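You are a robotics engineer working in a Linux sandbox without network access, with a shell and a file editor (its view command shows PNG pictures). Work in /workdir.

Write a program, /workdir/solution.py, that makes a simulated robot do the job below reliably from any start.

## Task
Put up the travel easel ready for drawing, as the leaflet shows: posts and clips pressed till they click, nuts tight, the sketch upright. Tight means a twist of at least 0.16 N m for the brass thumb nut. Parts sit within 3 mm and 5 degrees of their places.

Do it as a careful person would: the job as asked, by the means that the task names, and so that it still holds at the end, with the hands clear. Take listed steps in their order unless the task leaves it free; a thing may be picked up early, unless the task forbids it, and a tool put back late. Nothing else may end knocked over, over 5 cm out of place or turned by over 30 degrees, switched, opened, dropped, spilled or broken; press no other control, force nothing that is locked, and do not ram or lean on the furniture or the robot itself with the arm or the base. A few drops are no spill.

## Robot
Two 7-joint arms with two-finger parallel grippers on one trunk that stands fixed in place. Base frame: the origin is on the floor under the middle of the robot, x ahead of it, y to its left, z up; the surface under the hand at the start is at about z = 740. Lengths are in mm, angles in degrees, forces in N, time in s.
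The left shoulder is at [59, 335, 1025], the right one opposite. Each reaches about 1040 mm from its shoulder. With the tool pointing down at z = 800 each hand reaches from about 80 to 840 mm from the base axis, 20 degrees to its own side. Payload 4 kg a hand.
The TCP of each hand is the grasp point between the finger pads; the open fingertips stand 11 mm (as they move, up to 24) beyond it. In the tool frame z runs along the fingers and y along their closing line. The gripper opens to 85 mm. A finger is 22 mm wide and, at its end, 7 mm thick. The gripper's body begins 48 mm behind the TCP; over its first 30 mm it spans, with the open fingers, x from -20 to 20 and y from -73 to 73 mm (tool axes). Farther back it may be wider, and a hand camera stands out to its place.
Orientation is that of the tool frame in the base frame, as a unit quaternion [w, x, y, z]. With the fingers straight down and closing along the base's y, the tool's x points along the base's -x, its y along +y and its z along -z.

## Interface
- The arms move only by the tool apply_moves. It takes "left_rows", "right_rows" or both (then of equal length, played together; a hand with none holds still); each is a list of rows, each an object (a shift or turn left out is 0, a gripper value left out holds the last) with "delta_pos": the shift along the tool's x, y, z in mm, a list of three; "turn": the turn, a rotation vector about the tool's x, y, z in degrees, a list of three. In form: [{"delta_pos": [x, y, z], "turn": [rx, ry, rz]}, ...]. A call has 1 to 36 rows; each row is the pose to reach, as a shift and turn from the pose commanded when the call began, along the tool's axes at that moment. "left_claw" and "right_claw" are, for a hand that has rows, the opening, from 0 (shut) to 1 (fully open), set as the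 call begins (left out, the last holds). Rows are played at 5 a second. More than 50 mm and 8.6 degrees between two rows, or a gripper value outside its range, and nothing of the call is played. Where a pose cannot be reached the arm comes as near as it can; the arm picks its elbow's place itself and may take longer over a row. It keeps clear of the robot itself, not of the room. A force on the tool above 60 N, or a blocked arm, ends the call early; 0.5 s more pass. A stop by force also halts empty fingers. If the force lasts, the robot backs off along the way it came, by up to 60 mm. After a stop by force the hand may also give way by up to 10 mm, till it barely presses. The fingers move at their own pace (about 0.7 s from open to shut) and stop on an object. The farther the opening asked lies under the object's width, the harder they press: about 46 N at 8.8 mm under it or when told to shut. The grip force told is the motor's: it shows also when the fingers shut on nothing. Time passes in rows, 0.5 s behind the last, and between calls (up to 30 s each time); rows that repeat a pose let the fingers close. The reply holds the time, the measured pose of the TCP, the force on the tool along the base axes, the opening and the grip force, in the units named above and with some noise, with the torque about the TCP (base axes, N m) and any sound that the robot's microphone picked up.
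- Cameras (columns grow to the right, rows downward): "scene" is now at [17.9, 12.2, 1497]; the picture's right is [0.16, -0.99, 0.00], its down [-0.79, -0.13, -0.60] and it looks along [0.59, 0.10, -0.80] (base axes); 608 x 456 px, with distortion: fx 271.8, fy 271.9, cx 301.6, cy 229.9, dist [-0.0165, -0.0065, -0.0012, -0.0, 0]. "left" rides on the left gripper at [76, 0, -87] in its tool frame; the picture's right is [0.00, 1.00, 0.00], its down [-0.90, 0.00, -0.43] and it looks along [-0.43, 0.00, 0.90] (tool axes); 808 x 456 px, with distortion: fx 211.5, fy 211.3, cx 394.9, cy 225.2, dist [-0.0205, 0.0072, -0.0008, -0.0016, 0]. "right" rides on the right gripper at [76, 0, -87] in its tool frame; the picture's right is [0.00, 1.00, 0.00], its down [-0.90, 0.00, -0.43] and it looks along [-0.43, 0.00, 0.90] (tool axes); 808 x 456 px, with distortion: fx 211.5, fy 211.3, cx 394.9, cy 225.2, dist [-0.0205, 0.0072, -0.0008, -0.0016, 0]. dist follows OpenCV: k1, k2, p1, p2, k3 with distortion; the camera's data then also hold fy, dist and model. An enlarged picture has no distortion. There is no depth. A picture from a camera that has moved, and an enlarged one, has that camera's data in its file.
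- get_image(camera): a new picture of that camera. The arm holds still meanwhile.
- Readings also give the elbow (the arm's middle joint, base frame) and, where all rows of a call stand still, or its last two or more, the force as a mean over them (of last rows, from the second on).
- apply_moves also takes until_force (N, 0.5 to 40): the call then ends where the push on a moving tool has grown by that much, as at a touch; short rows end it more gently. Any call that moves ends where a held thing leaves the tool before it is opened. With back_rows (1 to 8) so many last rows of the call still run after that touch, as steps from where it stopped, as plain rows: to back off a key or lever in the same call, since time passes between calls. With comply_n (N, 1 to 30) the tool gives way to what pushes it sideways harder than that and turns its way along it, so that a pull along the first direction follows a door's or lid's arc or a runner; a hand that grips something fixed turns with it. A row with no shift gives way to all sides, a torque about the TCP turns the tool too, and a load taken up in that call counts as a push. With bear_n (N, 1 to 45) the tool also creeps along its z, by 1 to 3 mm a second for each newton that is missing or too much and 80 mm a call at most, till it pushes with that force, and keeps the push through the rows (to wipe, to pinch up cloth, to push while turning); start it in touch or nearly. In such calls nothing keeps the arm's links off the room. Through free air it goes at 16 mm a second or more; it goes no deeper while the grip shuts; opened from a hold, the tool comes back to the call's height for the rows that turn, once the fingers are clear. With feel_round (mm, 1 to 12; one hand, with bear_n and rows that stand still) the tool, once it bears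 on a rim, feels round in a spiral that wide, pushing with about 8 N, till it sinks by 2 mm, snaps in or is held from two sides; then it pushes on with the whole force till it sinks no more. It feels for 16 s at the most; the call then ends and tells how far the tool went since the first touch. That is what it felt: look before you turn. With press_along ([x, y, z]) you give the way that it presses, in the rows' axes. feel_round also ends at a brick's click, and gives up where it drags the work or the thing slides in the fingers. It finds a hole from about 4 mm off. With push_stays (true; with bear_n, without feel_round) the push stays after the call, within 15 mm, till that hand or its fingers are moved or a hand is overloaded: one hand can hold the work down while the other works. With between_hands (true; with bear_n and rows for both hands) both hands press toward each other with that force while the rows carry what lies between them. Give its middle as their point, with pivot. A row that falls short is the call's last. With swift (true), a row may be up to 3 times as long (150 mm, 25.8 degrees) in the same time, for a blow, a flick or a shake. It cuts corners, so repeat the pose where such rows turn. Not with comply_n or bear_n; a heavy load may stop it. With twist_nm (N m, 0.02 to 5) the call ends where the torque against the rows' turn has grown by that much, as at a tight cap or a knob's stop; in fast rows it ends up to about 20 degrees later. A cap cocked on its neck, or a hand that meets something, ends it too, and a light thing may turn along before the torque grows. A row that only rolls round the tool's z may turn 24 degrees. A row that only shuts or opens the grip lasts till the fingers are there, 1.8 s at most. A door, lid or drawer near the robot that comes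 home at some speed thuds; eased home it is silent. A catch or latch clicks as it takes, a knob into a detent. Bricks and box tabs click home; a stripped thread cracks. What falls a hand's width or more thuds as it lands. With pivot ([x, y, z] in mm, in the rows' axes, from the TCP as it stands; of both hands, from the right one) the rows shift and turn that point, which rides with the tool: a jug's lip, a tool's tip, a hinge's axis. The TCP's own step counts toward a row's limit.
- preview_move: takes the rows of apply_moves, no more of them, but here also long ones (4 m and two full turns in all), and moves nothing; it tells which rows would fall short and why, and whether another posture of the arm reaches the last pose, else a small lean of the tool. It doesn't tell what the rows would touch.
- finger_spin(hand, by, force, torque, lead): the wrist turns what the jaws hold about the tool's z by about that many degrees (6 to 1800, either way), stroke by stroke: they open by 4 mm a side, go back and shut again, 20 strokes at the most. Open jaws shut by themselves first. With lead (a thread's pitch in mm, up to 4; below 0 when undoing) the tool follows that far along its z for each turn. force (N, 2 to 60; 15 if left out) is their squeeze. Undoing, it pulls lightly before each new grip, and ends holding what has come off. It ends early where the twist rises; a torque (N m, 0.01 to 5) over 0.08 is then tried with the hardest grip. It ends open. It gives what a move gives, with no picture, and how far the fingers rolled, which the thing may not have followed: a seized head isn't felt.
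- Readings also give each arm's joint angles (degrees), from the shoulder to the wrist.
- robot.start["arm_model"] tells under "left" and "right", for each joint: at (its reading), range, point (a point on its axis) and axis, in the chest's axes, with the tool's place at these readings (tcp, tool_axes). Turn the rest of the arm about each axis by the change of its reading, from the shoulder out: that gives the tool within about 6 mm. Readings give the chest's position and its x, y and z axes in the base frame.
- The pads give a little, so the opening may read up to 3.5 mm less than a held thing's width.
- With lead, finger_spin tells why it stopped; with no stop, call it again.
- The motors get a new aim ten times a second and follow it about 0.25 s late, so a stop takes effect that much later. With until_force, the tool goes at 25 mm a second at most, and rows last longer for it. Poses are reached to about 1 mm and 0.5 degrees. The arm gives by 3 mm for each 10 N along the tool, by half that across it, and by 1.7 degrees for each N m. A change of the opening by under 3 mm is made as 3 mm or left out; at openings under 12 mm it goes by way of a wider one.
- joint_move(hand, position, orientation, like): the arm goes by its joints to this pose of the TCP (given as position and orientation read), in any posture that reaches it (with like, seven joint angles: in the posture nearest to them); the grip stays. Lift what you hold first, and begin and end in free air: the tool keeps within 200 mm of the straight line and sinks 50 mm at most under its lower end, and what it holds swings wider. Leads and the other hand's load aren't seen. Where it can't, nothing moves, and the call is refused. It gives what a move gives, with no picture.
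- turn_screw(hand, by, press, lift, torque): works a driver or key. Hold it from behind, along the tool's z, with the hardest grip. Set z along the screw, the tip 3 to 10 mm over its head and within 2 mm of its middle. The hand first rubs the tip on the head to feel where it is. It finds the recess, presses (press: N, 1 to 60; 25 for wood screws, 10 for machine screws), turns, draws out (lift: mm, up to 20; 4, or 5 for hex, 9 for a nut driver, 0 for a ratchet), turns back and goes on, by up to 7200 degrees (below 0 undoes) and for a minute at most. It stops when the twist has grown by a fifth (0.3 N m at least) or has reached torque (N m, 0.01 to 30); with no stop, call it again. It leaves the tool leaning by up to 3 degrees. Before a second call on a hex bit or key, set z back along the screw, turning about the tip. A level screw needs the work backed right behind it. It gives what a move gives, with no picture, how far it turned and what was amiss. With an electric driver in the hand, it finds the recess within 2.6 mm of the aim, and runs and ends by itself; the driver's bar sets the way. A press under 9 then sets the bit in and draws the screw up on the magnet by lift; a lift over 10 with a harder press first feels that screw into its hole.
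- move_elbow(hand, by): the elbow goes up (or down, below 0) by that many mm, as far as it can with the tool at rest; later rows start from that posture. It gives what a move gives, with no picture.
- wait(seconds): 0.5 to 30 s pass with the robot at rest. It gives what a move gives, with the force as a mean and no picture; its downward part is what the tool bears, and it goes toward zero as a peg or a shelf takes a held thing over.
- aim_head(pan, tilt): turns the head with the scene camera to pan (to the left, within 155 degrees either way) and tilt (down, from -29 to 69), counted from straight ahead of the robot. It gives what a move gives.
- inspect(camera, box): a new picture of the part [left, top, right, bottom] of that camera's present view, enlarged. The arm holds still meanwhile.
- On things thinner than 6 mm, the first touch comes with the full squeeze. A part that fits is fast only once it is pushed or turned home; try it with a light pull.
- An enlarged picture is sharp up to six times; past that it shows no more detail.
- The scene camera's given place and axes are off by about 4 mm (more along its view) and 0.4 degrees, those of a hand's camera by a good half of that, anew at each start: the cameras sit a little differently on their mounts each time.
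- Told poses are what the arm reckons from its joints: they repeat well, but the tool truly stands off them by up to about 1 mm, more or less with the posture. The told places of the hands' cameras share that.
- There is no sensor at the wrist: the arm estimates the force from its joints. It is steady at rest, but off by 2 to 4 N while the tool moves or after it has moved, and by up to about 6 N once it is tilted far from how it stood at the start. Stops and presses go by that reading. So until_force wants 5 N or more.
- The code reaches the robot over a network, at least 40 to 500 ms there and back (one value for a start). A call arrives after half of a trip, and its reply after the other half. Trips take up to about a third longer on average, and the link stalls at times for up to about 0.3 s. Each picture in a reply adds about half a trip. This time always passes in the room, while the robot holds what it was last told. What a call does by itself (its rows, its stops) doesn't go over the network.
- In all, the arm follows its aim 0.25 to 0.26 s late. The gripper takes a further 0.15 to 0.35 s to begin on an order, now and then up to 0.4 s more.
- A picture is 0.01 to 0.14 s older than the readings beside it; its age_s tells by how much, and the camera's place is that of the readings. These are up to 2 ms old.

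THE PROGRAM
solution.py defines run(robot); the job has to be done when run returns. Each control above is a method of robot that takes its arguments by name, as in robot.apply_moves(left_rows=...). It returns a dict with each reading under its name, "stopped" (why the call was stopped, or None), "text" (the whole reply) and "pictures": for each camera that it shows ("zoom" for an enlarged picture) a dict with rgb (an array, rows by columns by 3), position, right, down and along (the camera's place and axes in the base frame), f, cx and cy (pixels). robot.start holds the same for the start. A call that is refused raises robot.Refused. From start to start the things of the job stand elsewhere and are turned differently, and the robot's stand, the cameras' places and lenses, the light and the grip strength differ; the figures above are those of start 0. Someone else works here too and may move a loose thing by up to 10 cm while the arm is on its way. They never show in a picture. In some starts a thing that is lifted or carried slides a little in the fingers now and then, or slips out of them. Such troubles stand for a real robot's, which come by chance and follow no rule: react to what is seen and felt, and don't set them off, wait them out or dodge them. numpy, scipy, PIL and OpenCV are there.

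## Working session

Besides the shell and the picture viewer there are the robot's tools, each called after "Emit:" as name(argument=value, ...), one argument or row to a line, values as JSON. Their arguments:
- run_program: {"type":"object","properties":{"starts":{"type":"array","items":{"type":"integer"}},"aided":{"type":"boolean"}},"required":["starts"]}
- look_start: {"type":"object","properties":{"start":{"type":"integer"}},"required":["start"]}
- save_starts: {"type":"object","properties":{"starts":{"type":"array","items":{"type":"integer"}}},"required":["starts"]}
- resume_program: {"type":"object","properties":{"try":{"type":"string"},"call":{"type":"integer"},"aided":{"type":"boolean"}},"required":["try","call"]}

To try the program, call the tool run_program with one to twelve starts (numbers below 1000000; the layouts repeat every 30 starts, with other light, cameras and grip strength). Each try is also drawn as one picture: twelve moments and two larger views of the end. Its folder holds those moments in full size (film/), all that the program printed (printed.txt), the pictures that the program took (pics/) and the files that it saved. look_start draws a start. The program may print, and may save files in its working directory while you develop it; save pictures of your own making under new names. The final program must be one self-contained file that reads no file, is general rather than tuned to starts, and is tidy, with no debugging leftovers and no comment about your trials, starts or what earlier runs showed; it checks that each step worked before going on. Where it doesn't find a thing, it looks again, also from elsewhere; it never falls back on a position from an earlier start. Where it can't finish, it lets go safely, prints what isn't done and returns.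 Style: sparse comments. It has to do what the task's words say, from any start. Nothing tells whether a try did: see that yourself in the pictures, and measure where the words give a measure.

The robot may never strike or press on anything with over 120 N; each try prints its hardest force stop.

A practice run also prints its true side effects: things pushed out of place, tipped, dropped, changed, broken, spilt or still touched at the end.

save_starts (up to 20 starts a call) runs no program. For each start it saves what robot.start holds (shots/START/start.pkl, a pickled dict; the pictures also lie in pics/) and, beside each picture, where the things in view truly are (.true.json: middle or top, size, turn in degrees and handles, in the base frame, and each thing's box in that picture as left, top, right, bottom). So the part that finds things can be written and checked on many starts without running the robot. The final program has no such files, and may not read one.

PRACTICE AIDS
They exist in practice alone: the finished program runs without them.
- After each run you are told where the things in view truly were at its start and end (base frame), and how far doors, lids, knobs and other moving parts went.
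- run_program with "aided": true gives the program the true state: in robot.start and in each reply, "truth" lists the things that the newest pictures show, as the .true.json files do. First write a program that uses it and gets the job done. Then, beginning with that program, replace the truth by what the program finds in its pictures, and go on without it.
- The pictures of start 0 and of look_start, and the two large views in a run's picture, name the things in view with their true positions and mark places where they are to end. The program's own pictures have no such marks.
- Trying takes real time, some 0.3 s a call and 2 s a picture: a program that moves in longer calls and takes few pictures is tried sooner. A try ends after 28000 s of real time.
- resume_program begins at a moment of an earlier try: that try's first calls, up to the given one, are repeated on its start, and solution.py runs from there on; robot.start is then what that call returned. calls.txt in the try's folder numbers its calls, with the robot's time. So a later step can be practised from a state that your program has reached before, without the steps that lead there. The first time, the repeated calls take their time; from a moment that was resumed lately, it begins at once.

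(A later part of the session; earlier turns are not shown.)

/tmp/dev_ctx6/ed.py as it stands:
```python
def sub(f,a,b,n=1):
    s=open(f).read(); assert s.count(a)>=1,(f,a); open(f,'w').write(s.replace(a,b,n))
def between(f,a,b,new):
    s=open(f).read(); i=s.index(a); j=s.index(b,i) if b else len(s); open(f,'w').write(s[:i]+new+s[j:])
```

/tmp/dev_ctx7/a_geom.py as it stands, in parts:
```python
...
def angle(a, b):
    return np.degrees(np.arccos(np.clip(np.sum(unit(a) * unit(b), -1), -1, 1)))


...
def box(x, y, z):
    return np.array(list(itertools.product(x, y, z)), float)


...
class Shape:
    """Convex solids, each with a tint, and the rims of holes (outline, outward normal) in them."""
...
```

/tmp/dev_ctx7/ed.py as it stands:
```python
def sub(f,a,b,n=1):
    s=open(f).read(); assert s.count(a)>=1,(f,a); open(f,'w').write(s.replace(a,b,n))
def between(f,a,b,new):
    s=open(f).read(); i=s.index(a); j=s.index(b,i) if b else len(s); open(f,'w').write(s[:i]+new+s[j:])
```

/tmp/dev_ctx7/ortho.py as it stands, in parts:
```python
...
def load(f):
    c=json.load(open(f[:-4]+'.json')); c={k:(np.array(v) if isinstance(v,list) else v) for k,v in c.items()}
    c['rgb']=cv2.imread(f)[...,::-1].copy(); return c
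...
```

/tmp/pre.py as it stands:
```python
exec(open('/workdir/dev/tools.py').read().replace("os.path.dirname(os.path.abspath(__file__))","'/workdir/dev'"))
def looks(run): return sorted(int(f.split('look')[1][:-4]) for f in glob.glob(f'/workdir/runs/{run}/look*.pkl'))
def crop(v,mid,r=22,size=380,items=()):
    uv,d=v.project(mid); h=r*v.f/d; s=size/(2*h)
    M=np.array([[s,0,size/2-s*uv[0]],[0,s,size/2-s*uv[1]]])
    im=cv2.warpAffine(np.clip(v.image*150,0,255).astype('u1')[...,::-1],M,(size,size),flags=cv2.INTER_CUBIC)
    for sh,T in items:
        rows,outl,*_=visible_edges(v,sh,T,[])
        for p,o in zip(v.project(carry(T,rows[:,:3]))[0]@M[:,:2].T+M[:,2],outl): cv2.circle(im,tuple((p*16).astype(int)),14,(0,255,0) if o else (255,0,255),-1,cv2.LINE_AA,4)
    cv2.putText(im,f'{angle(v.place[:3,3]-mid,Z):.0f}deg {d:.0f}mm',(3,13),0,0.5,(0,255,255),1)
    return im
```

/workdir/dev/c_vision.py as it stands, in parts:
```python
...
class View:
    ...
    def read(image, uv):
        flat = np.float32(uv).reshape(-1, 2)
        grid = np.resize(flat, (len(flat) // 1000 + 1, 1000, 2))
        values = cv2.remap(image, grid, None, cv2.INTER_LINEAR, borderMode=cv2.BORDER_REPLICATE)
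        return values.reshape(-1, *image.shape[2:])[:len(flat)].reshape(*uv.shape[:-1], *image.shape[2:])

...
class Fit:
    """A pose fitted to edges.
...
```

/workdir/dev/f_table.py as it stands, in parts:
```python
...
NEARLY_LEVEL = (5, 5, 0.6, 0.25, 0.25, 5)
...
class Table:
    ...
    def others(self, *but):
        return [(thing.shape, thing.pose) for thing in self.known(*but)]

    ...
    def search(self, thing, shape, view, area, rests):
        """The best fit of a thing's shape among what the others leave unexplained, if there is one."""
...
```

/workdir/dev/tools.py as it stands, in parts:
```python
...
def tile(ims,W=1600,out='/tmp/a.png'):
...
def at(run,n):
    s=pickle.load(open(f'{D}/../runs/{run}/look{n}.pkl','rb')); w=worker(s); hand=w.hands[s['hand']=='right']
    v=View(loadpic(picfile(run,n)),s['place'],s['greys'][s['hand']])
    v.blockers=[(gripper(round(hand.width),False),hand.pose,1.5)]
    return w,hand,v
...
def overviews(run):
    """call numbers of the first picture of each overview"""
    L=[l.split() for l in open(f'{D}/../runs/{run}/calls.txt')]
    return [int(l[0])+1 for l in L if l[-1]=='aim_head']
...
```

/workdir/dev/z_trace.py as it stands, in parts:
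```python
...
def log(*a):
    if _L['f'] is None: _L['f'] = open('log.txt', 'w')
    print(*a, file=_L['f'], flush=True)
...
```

View /tmp/a.png

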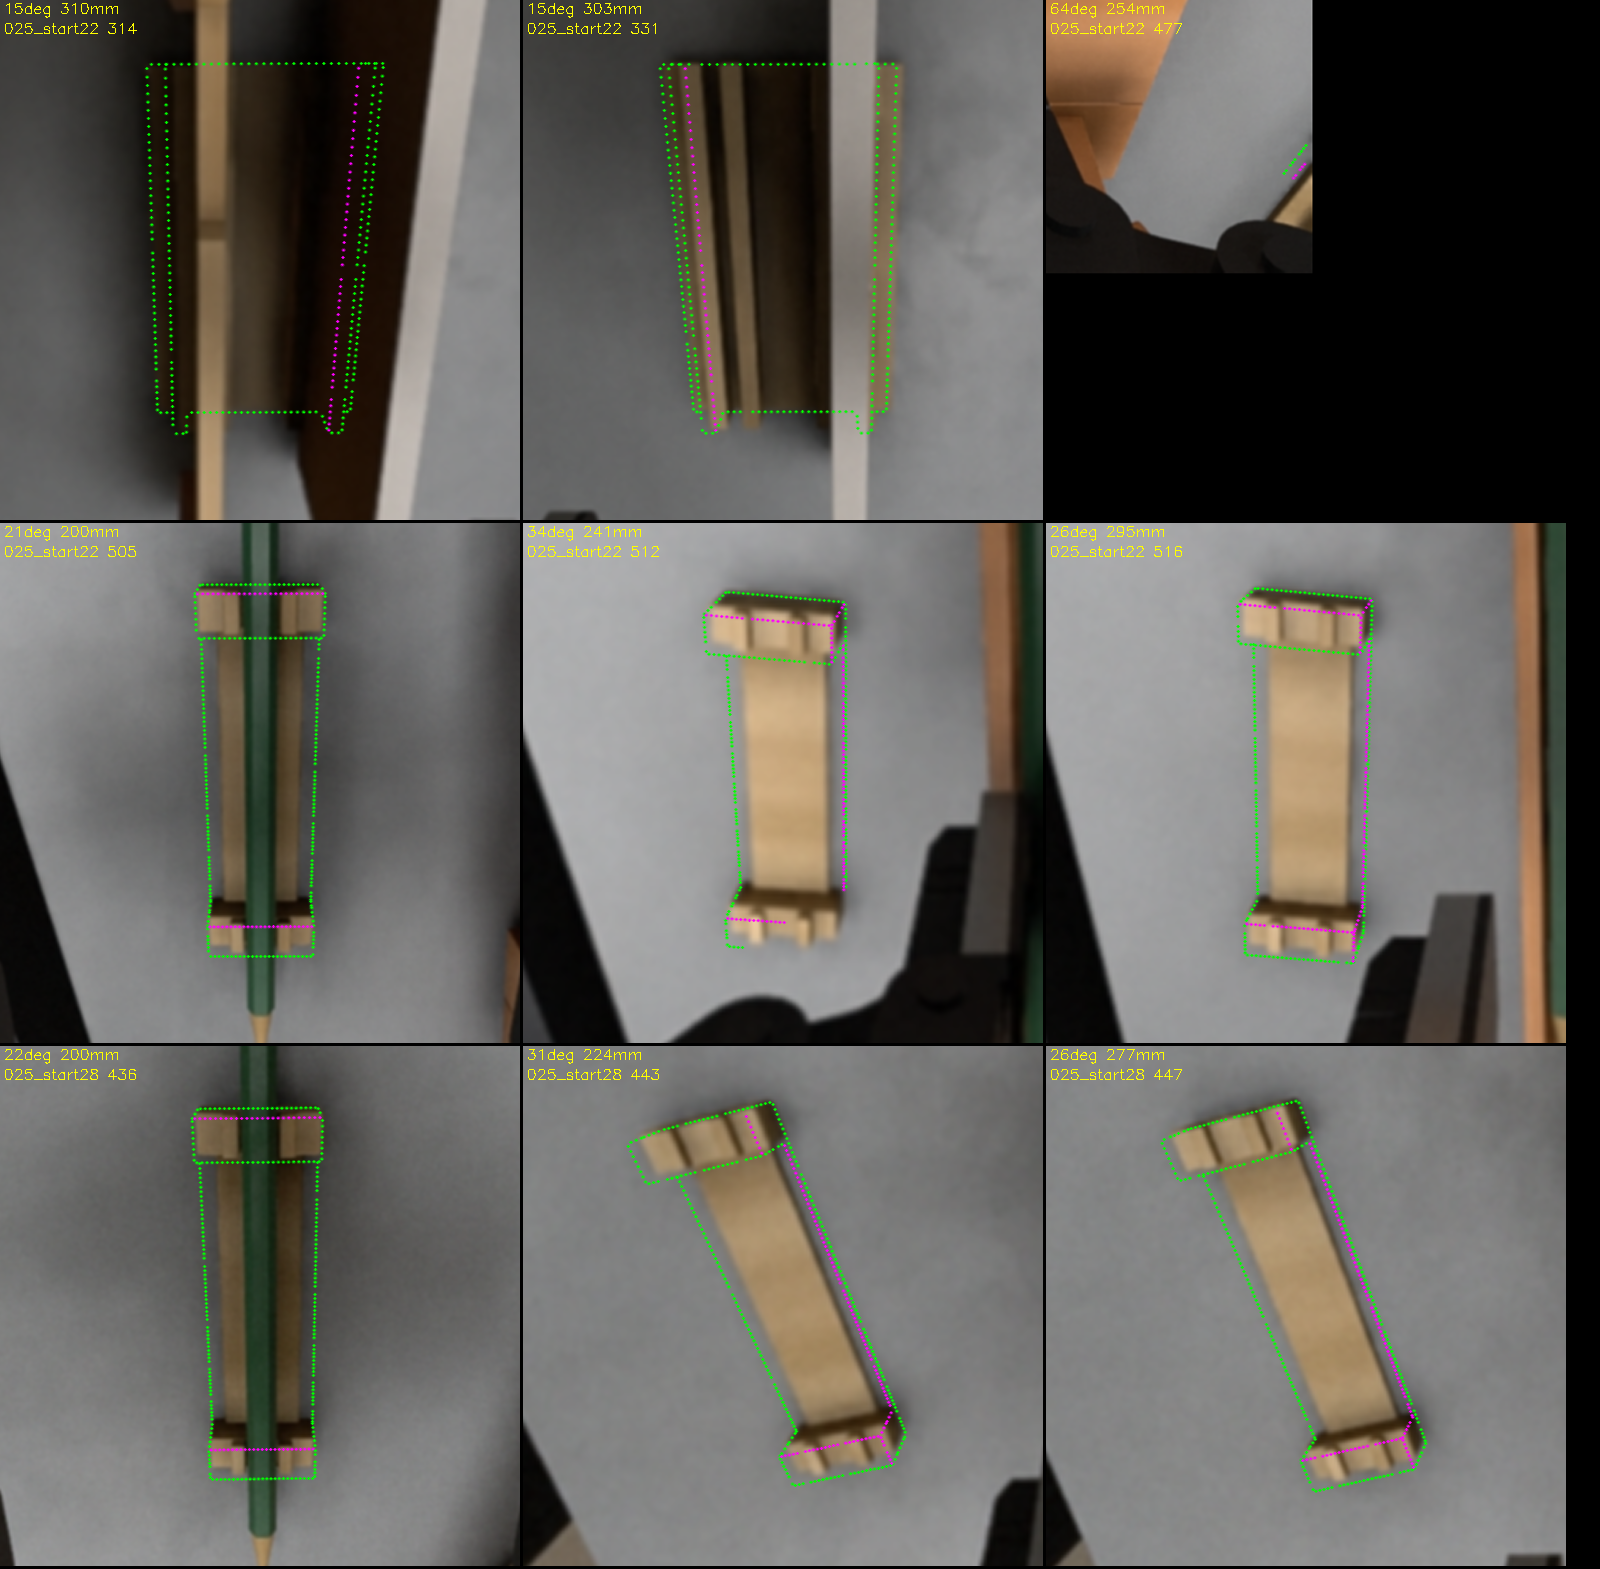

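```bash
cd /workdir/dev; python - <<'E'
from ed import *
between('b_models.py',"    'cradle': Shape(","    'leaflet'","""    'cradle': Shape([(box((x - 5, x + 5), y, z), 'pale') for x in (-45, 45)
                     for y, z in (((-15, 15), (0, 12)), ((-8, -5), (12, 19)), ((5, 8), (12, 19)))]
                    + [(box((-40, 40), (-10, 10), (0, 3)), 'pale')]),
    'rack': Shape([(box((-75, 75), (-76, 16), (0, 6)), None)]
                  + [(box((-75, 75), (y - 3, y + 3), (6, 28)), 'pale') for y in (-65, -46, -11, 5)], step=3),
""")
E
cat > /tmp/q.py <<'E'
exec(open('/tmp/pre.py').read())
ims=[]
for run,k,ns in (('025_start22','cradle',(505,512,516)),('025_start28','cradle',(443,)),('025_start22','rack',(331,))):
  for n in ns:
    w,h,v=at(run,n); t=[x for x in w.table.things if x.kind==k][0]
    f=Fit(t.shape,t.pose,v,w.table.others(t),NEARLY_LEVEL); print(f.support,f.change)
    ims.append(crop(v,t.middle,70 if k=='cradle' else 110,520,[(t.shape,f.pose)]))
run='024_start12'
for n in looks(run):
    s=pickle.load(open(f'/workdir/runs/{run}/look{n}.pkl','rb'))
    for k,T,*_ in s['things']:
        if k=='rack' and T is not None and n>340 and len(ims)<9 and np.linalg.norm(T[:3,3]-s['place'][:3,3])<430 and angle(T[:3,3]-s['place'][:3,3],s['place'][:3,2])<30:
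            w,h,v=at(run,n); t=[x for x in w.table.things if x.kind==k][0]
            ims.append(crop(v,t.middle,170,520,[(t.shape,t.pose)])); cv2.putText(ims[-1],f'{run} {n}',(3,33),0,0.5,(0,255,255),1)
tile(ims[:9])
E
python /tmp/q.py; for r in 12 13 14 16 20 21 48; do echo $r $(grep -n "SABOTAGE\|left the tool" ../runs/024_start$r/log.txt | cut -c1-60 | tr '\n' ';'); done
```

```text
0.47120981527813277 [ 0.1   0.37 -0.   -0.01 -0.   -0.02]
0.8940188409515482 [-0.25  0.59 -0.   -0.01  0.01  0.  ]
0.9004576034079732 [-0.23  0.33 -0.   -0.01  0.01 -0.  ]
0.809992431696342 [-0.5   0.8   0.   -0.01  0.   -0.27]
0.43698109921573525 [ 0.65 -0.87  0.01  0.01 -0.    0.18]
12 597: #317 apply_moves {'left_rows': 18} t991 p[655.2,510.0;
13 638:SABOTAGE clip [ 615. -298. 812.] 7 12;758:SABOTAGE clip [ 594. -221. 935.] 10 18;901:SABOTAGE eraser [ 420. -193. 853.] 7 12;933:SABOTAGE bottle [ 420. -135. 855.] 12 15;965:SABOTAGE pencil [338. 61. 820.] 1 7;
14 517: #269 apply_moves {'left_rows': 5} t899 p[547.5,574.1,;613:SABOTAGE clip [ 357. -168. 964.] 6 29;837:SABOTAGE eraser [580. 50. 942.] 5 13;1127:SABOTAGE bottle [422. -1. 856.] 19 22;1206:SABOTAGE pencil [342. 183. 879.] 4 8;
16 371: #190 apply_moves {'left_rows': 18} t365 p[531.6,339.3;565: #297 apply_moves {'left_rows': 5} t896 p[505.3,456.5,;627:SABOTAGE clip [ 505. -344. 827.] 9 33;784:SABOTAGE clip [ 376. -269. 827.] 1 24;1094:SABOTAGE eraser [603. -90. 898.] 16 20;1172:SABOTAGE pencil [517. 81. 878.] 5 7;
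20 219: #130 apply_moves {'right_rows': 19} t254 p[596.7,-327;450: #246 apply_moves {'right_rows': 10} t462 p[583.7,-129;746:SABOTAGE clip [ 650. -170. 789.] 12 14;869:SABOTAGE clip [ 434. -141. 794.] 8 19;1004:SABOTAGE bottle [ 780. -335. 833.] 1 11;
21 672:SABOTAGE clip [ 662. -113. 851.] 15 20;889:SABOTAGE pencil [381. 10. 821.] 1 9;
48 427: #214 apply_moves {'left_rows': 15} t700 p[410.3,-181.;808:SABOTAGE clip [ 755. -296. 798.] 6 19;1325:SABOTAGE eraser [ 529. -210. 810.] 11 15;1450:SABOTAGE bottle [ 507. -190. 812.] 23 24;1556:SABOTAGE pencil [481. -14. 878.] 5 7;
```

View /tmp/a.png

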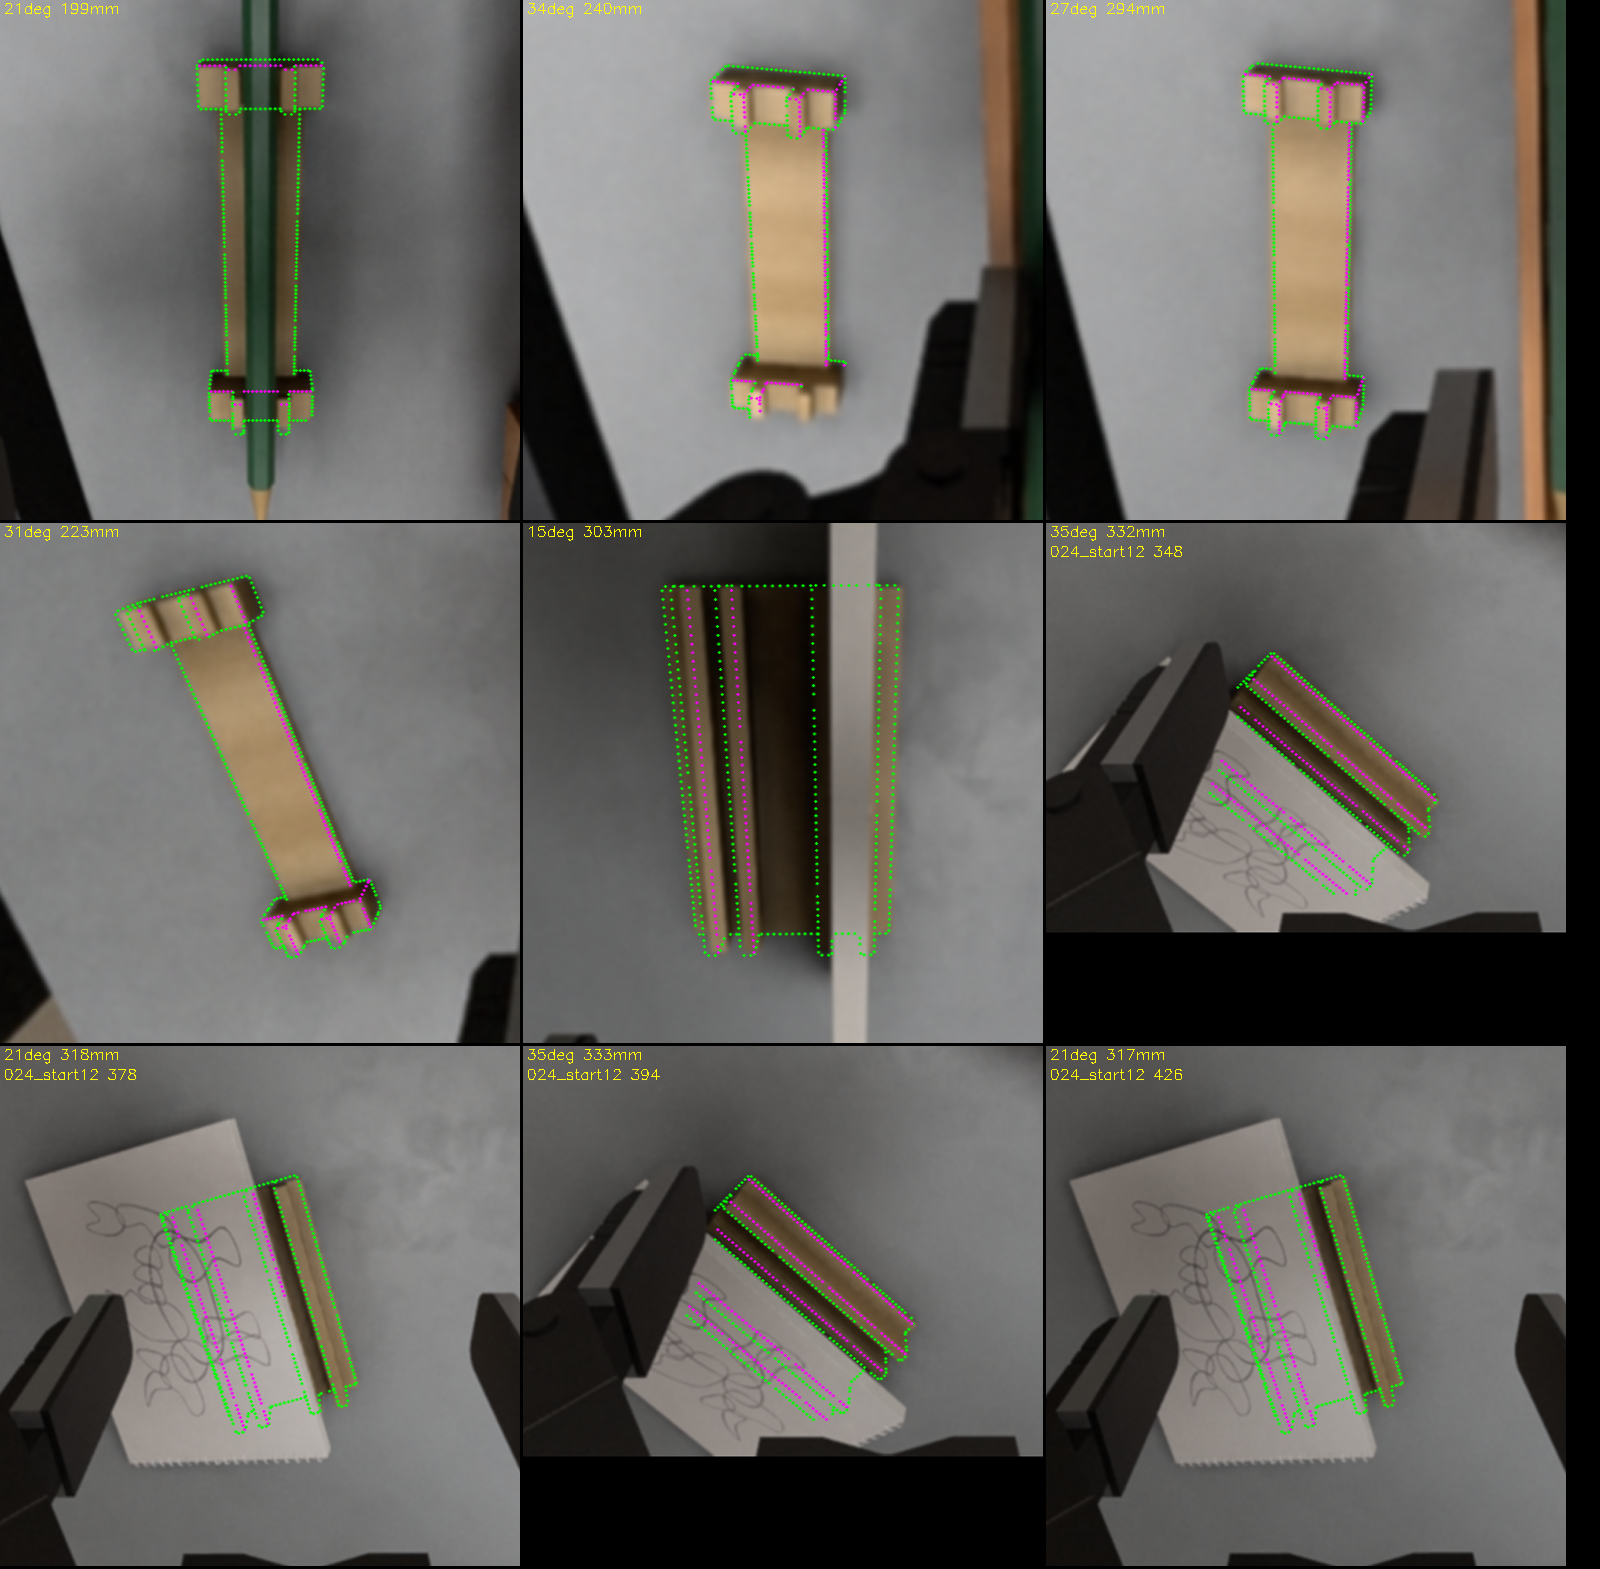

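```bash
cd /workdir/dev; cat t7.py; cat > /tmp/q.py <<'E'
exec(open('/tmp/pre.py').read())
for run,kind in (('024_start13','pencil'),('024_start16','clip'),('024_start20','bottle'),('024_start21','pencil'),('024_start48','bottle'),('024_start14','eraser'),('024_start14','clip'),('024_start12','pad')):
    L=open(f'/workdir/runs/{run}/log.txt').read().split('\n')
    idx=[i for i,l in enumerate(L) if l.startswith('SABOTAGE '+kind) or kind=='pad' and 'left the tool' in l]
    for i in idx:
        n=int(re.search(r'#(\d+)',next(l for l in L[i:] if l.startswith('   #')))[1])
        print(run,L[i][:50],n,[o for o in overviews(run) if o>n][:3],[k for k in looks(run) if k>n][:12])
E
python /tmp/q.py
```

```text
"""find everything in the first overview of each run; compare with state0"""
from tools import *
import time
for run in sys.argv[1:]:
    v=overview(run,overviews(run)[0]); w=worker(pickle.load(open(f'../runs/{run}/state0.pkl','rb')))
    v.place=v.place@inv(w.head_error)
    t=Table(); t0=time.time(); fits=[]
    t.find_lost(v); out=[]
    for x in t.things:
        if x.pose is None: out.append(f'{x.kind} MISSING'); continue
        ref=[o for o in w.table.known() if o.kind==x.kind]
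        d=min([np.linalg.norm(o.middle-x.middle) for o in ref] or [999])
        f=Fit(x.shape,x.pose,[v],t.others(x,x.carrier),(6,6,4,.5,.5,6),reach=6 if x.kind=="leaflet" else 2)
        if d>16 or f.score<0.6: out.append(f"{x.kind} {f.support:.2f}/{f.tint:.2f}"+(f' OFF {x.middle.round()[:2]}' if d>16 else ''))
    print(run,f'{time.time()-t0:.0f}s',', '.join(out),flush=True)
024_start13 SABOTAGE pencil [338.  61. 820.] 1 7 544 [552, 603, 652] [548, 561, 565, 568, 574, 577, 582, 585, 593, 596, 613, 616]
024_start16 SABOTAGE clip [ 505. -344.  827.] 9 33 336 [343, 382, 449] [351, 354, 361, 372, 391, 394, 401, 404, 407, 432, 437, 459]
024_start16 SABOTAGE clip [ 376. -269.  827.] 1 24 444 [449, 499, 547] [459, 465, 468, 474, 477, 481, 484, 491, 494, 508, 514, 517]
024_start20 SABOTAGE bottle [ 780. -335.  833.] 1 11 548 [559, 606, 652] [554, 567, 570, 573, 579, 582, 586, 589, 596, 599, 615, 618]
024_start21 SABOTAGE pencil [381.  10. 821.] 1 9 474 [488, 504, 518] [483, 498, 513, 527, 541, 555, 570, 586]
024_start48 SABOTAGE bottle [ 507. -190.  812.] 23 24 808 [821, 833, 845] [816, 829, 841, 853, 865, 877, 889, 901, 906, 917]
024_start14 SABOTAGE eraser [580.  50. 942.] 5 13 505 [651, 702] [511, 514, 520, 525, 528, 534, 540, 545, 553, 558, 563, 566]
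024_start14 SABOTAGE clip [ 357. -168.  964.] 6 29 324 [332, 407, 421] [328, 340, 346, 353, 364, 373, 376, 379, 403, 416, 429, 441]
024_start12    #317 apply_moves {'left_rows': 18} t991 p[655.2 317 [324, 370, 418] [320, 332, 337, 340, 345, 348, 352, 355, 362, 365, 378, 383]
```

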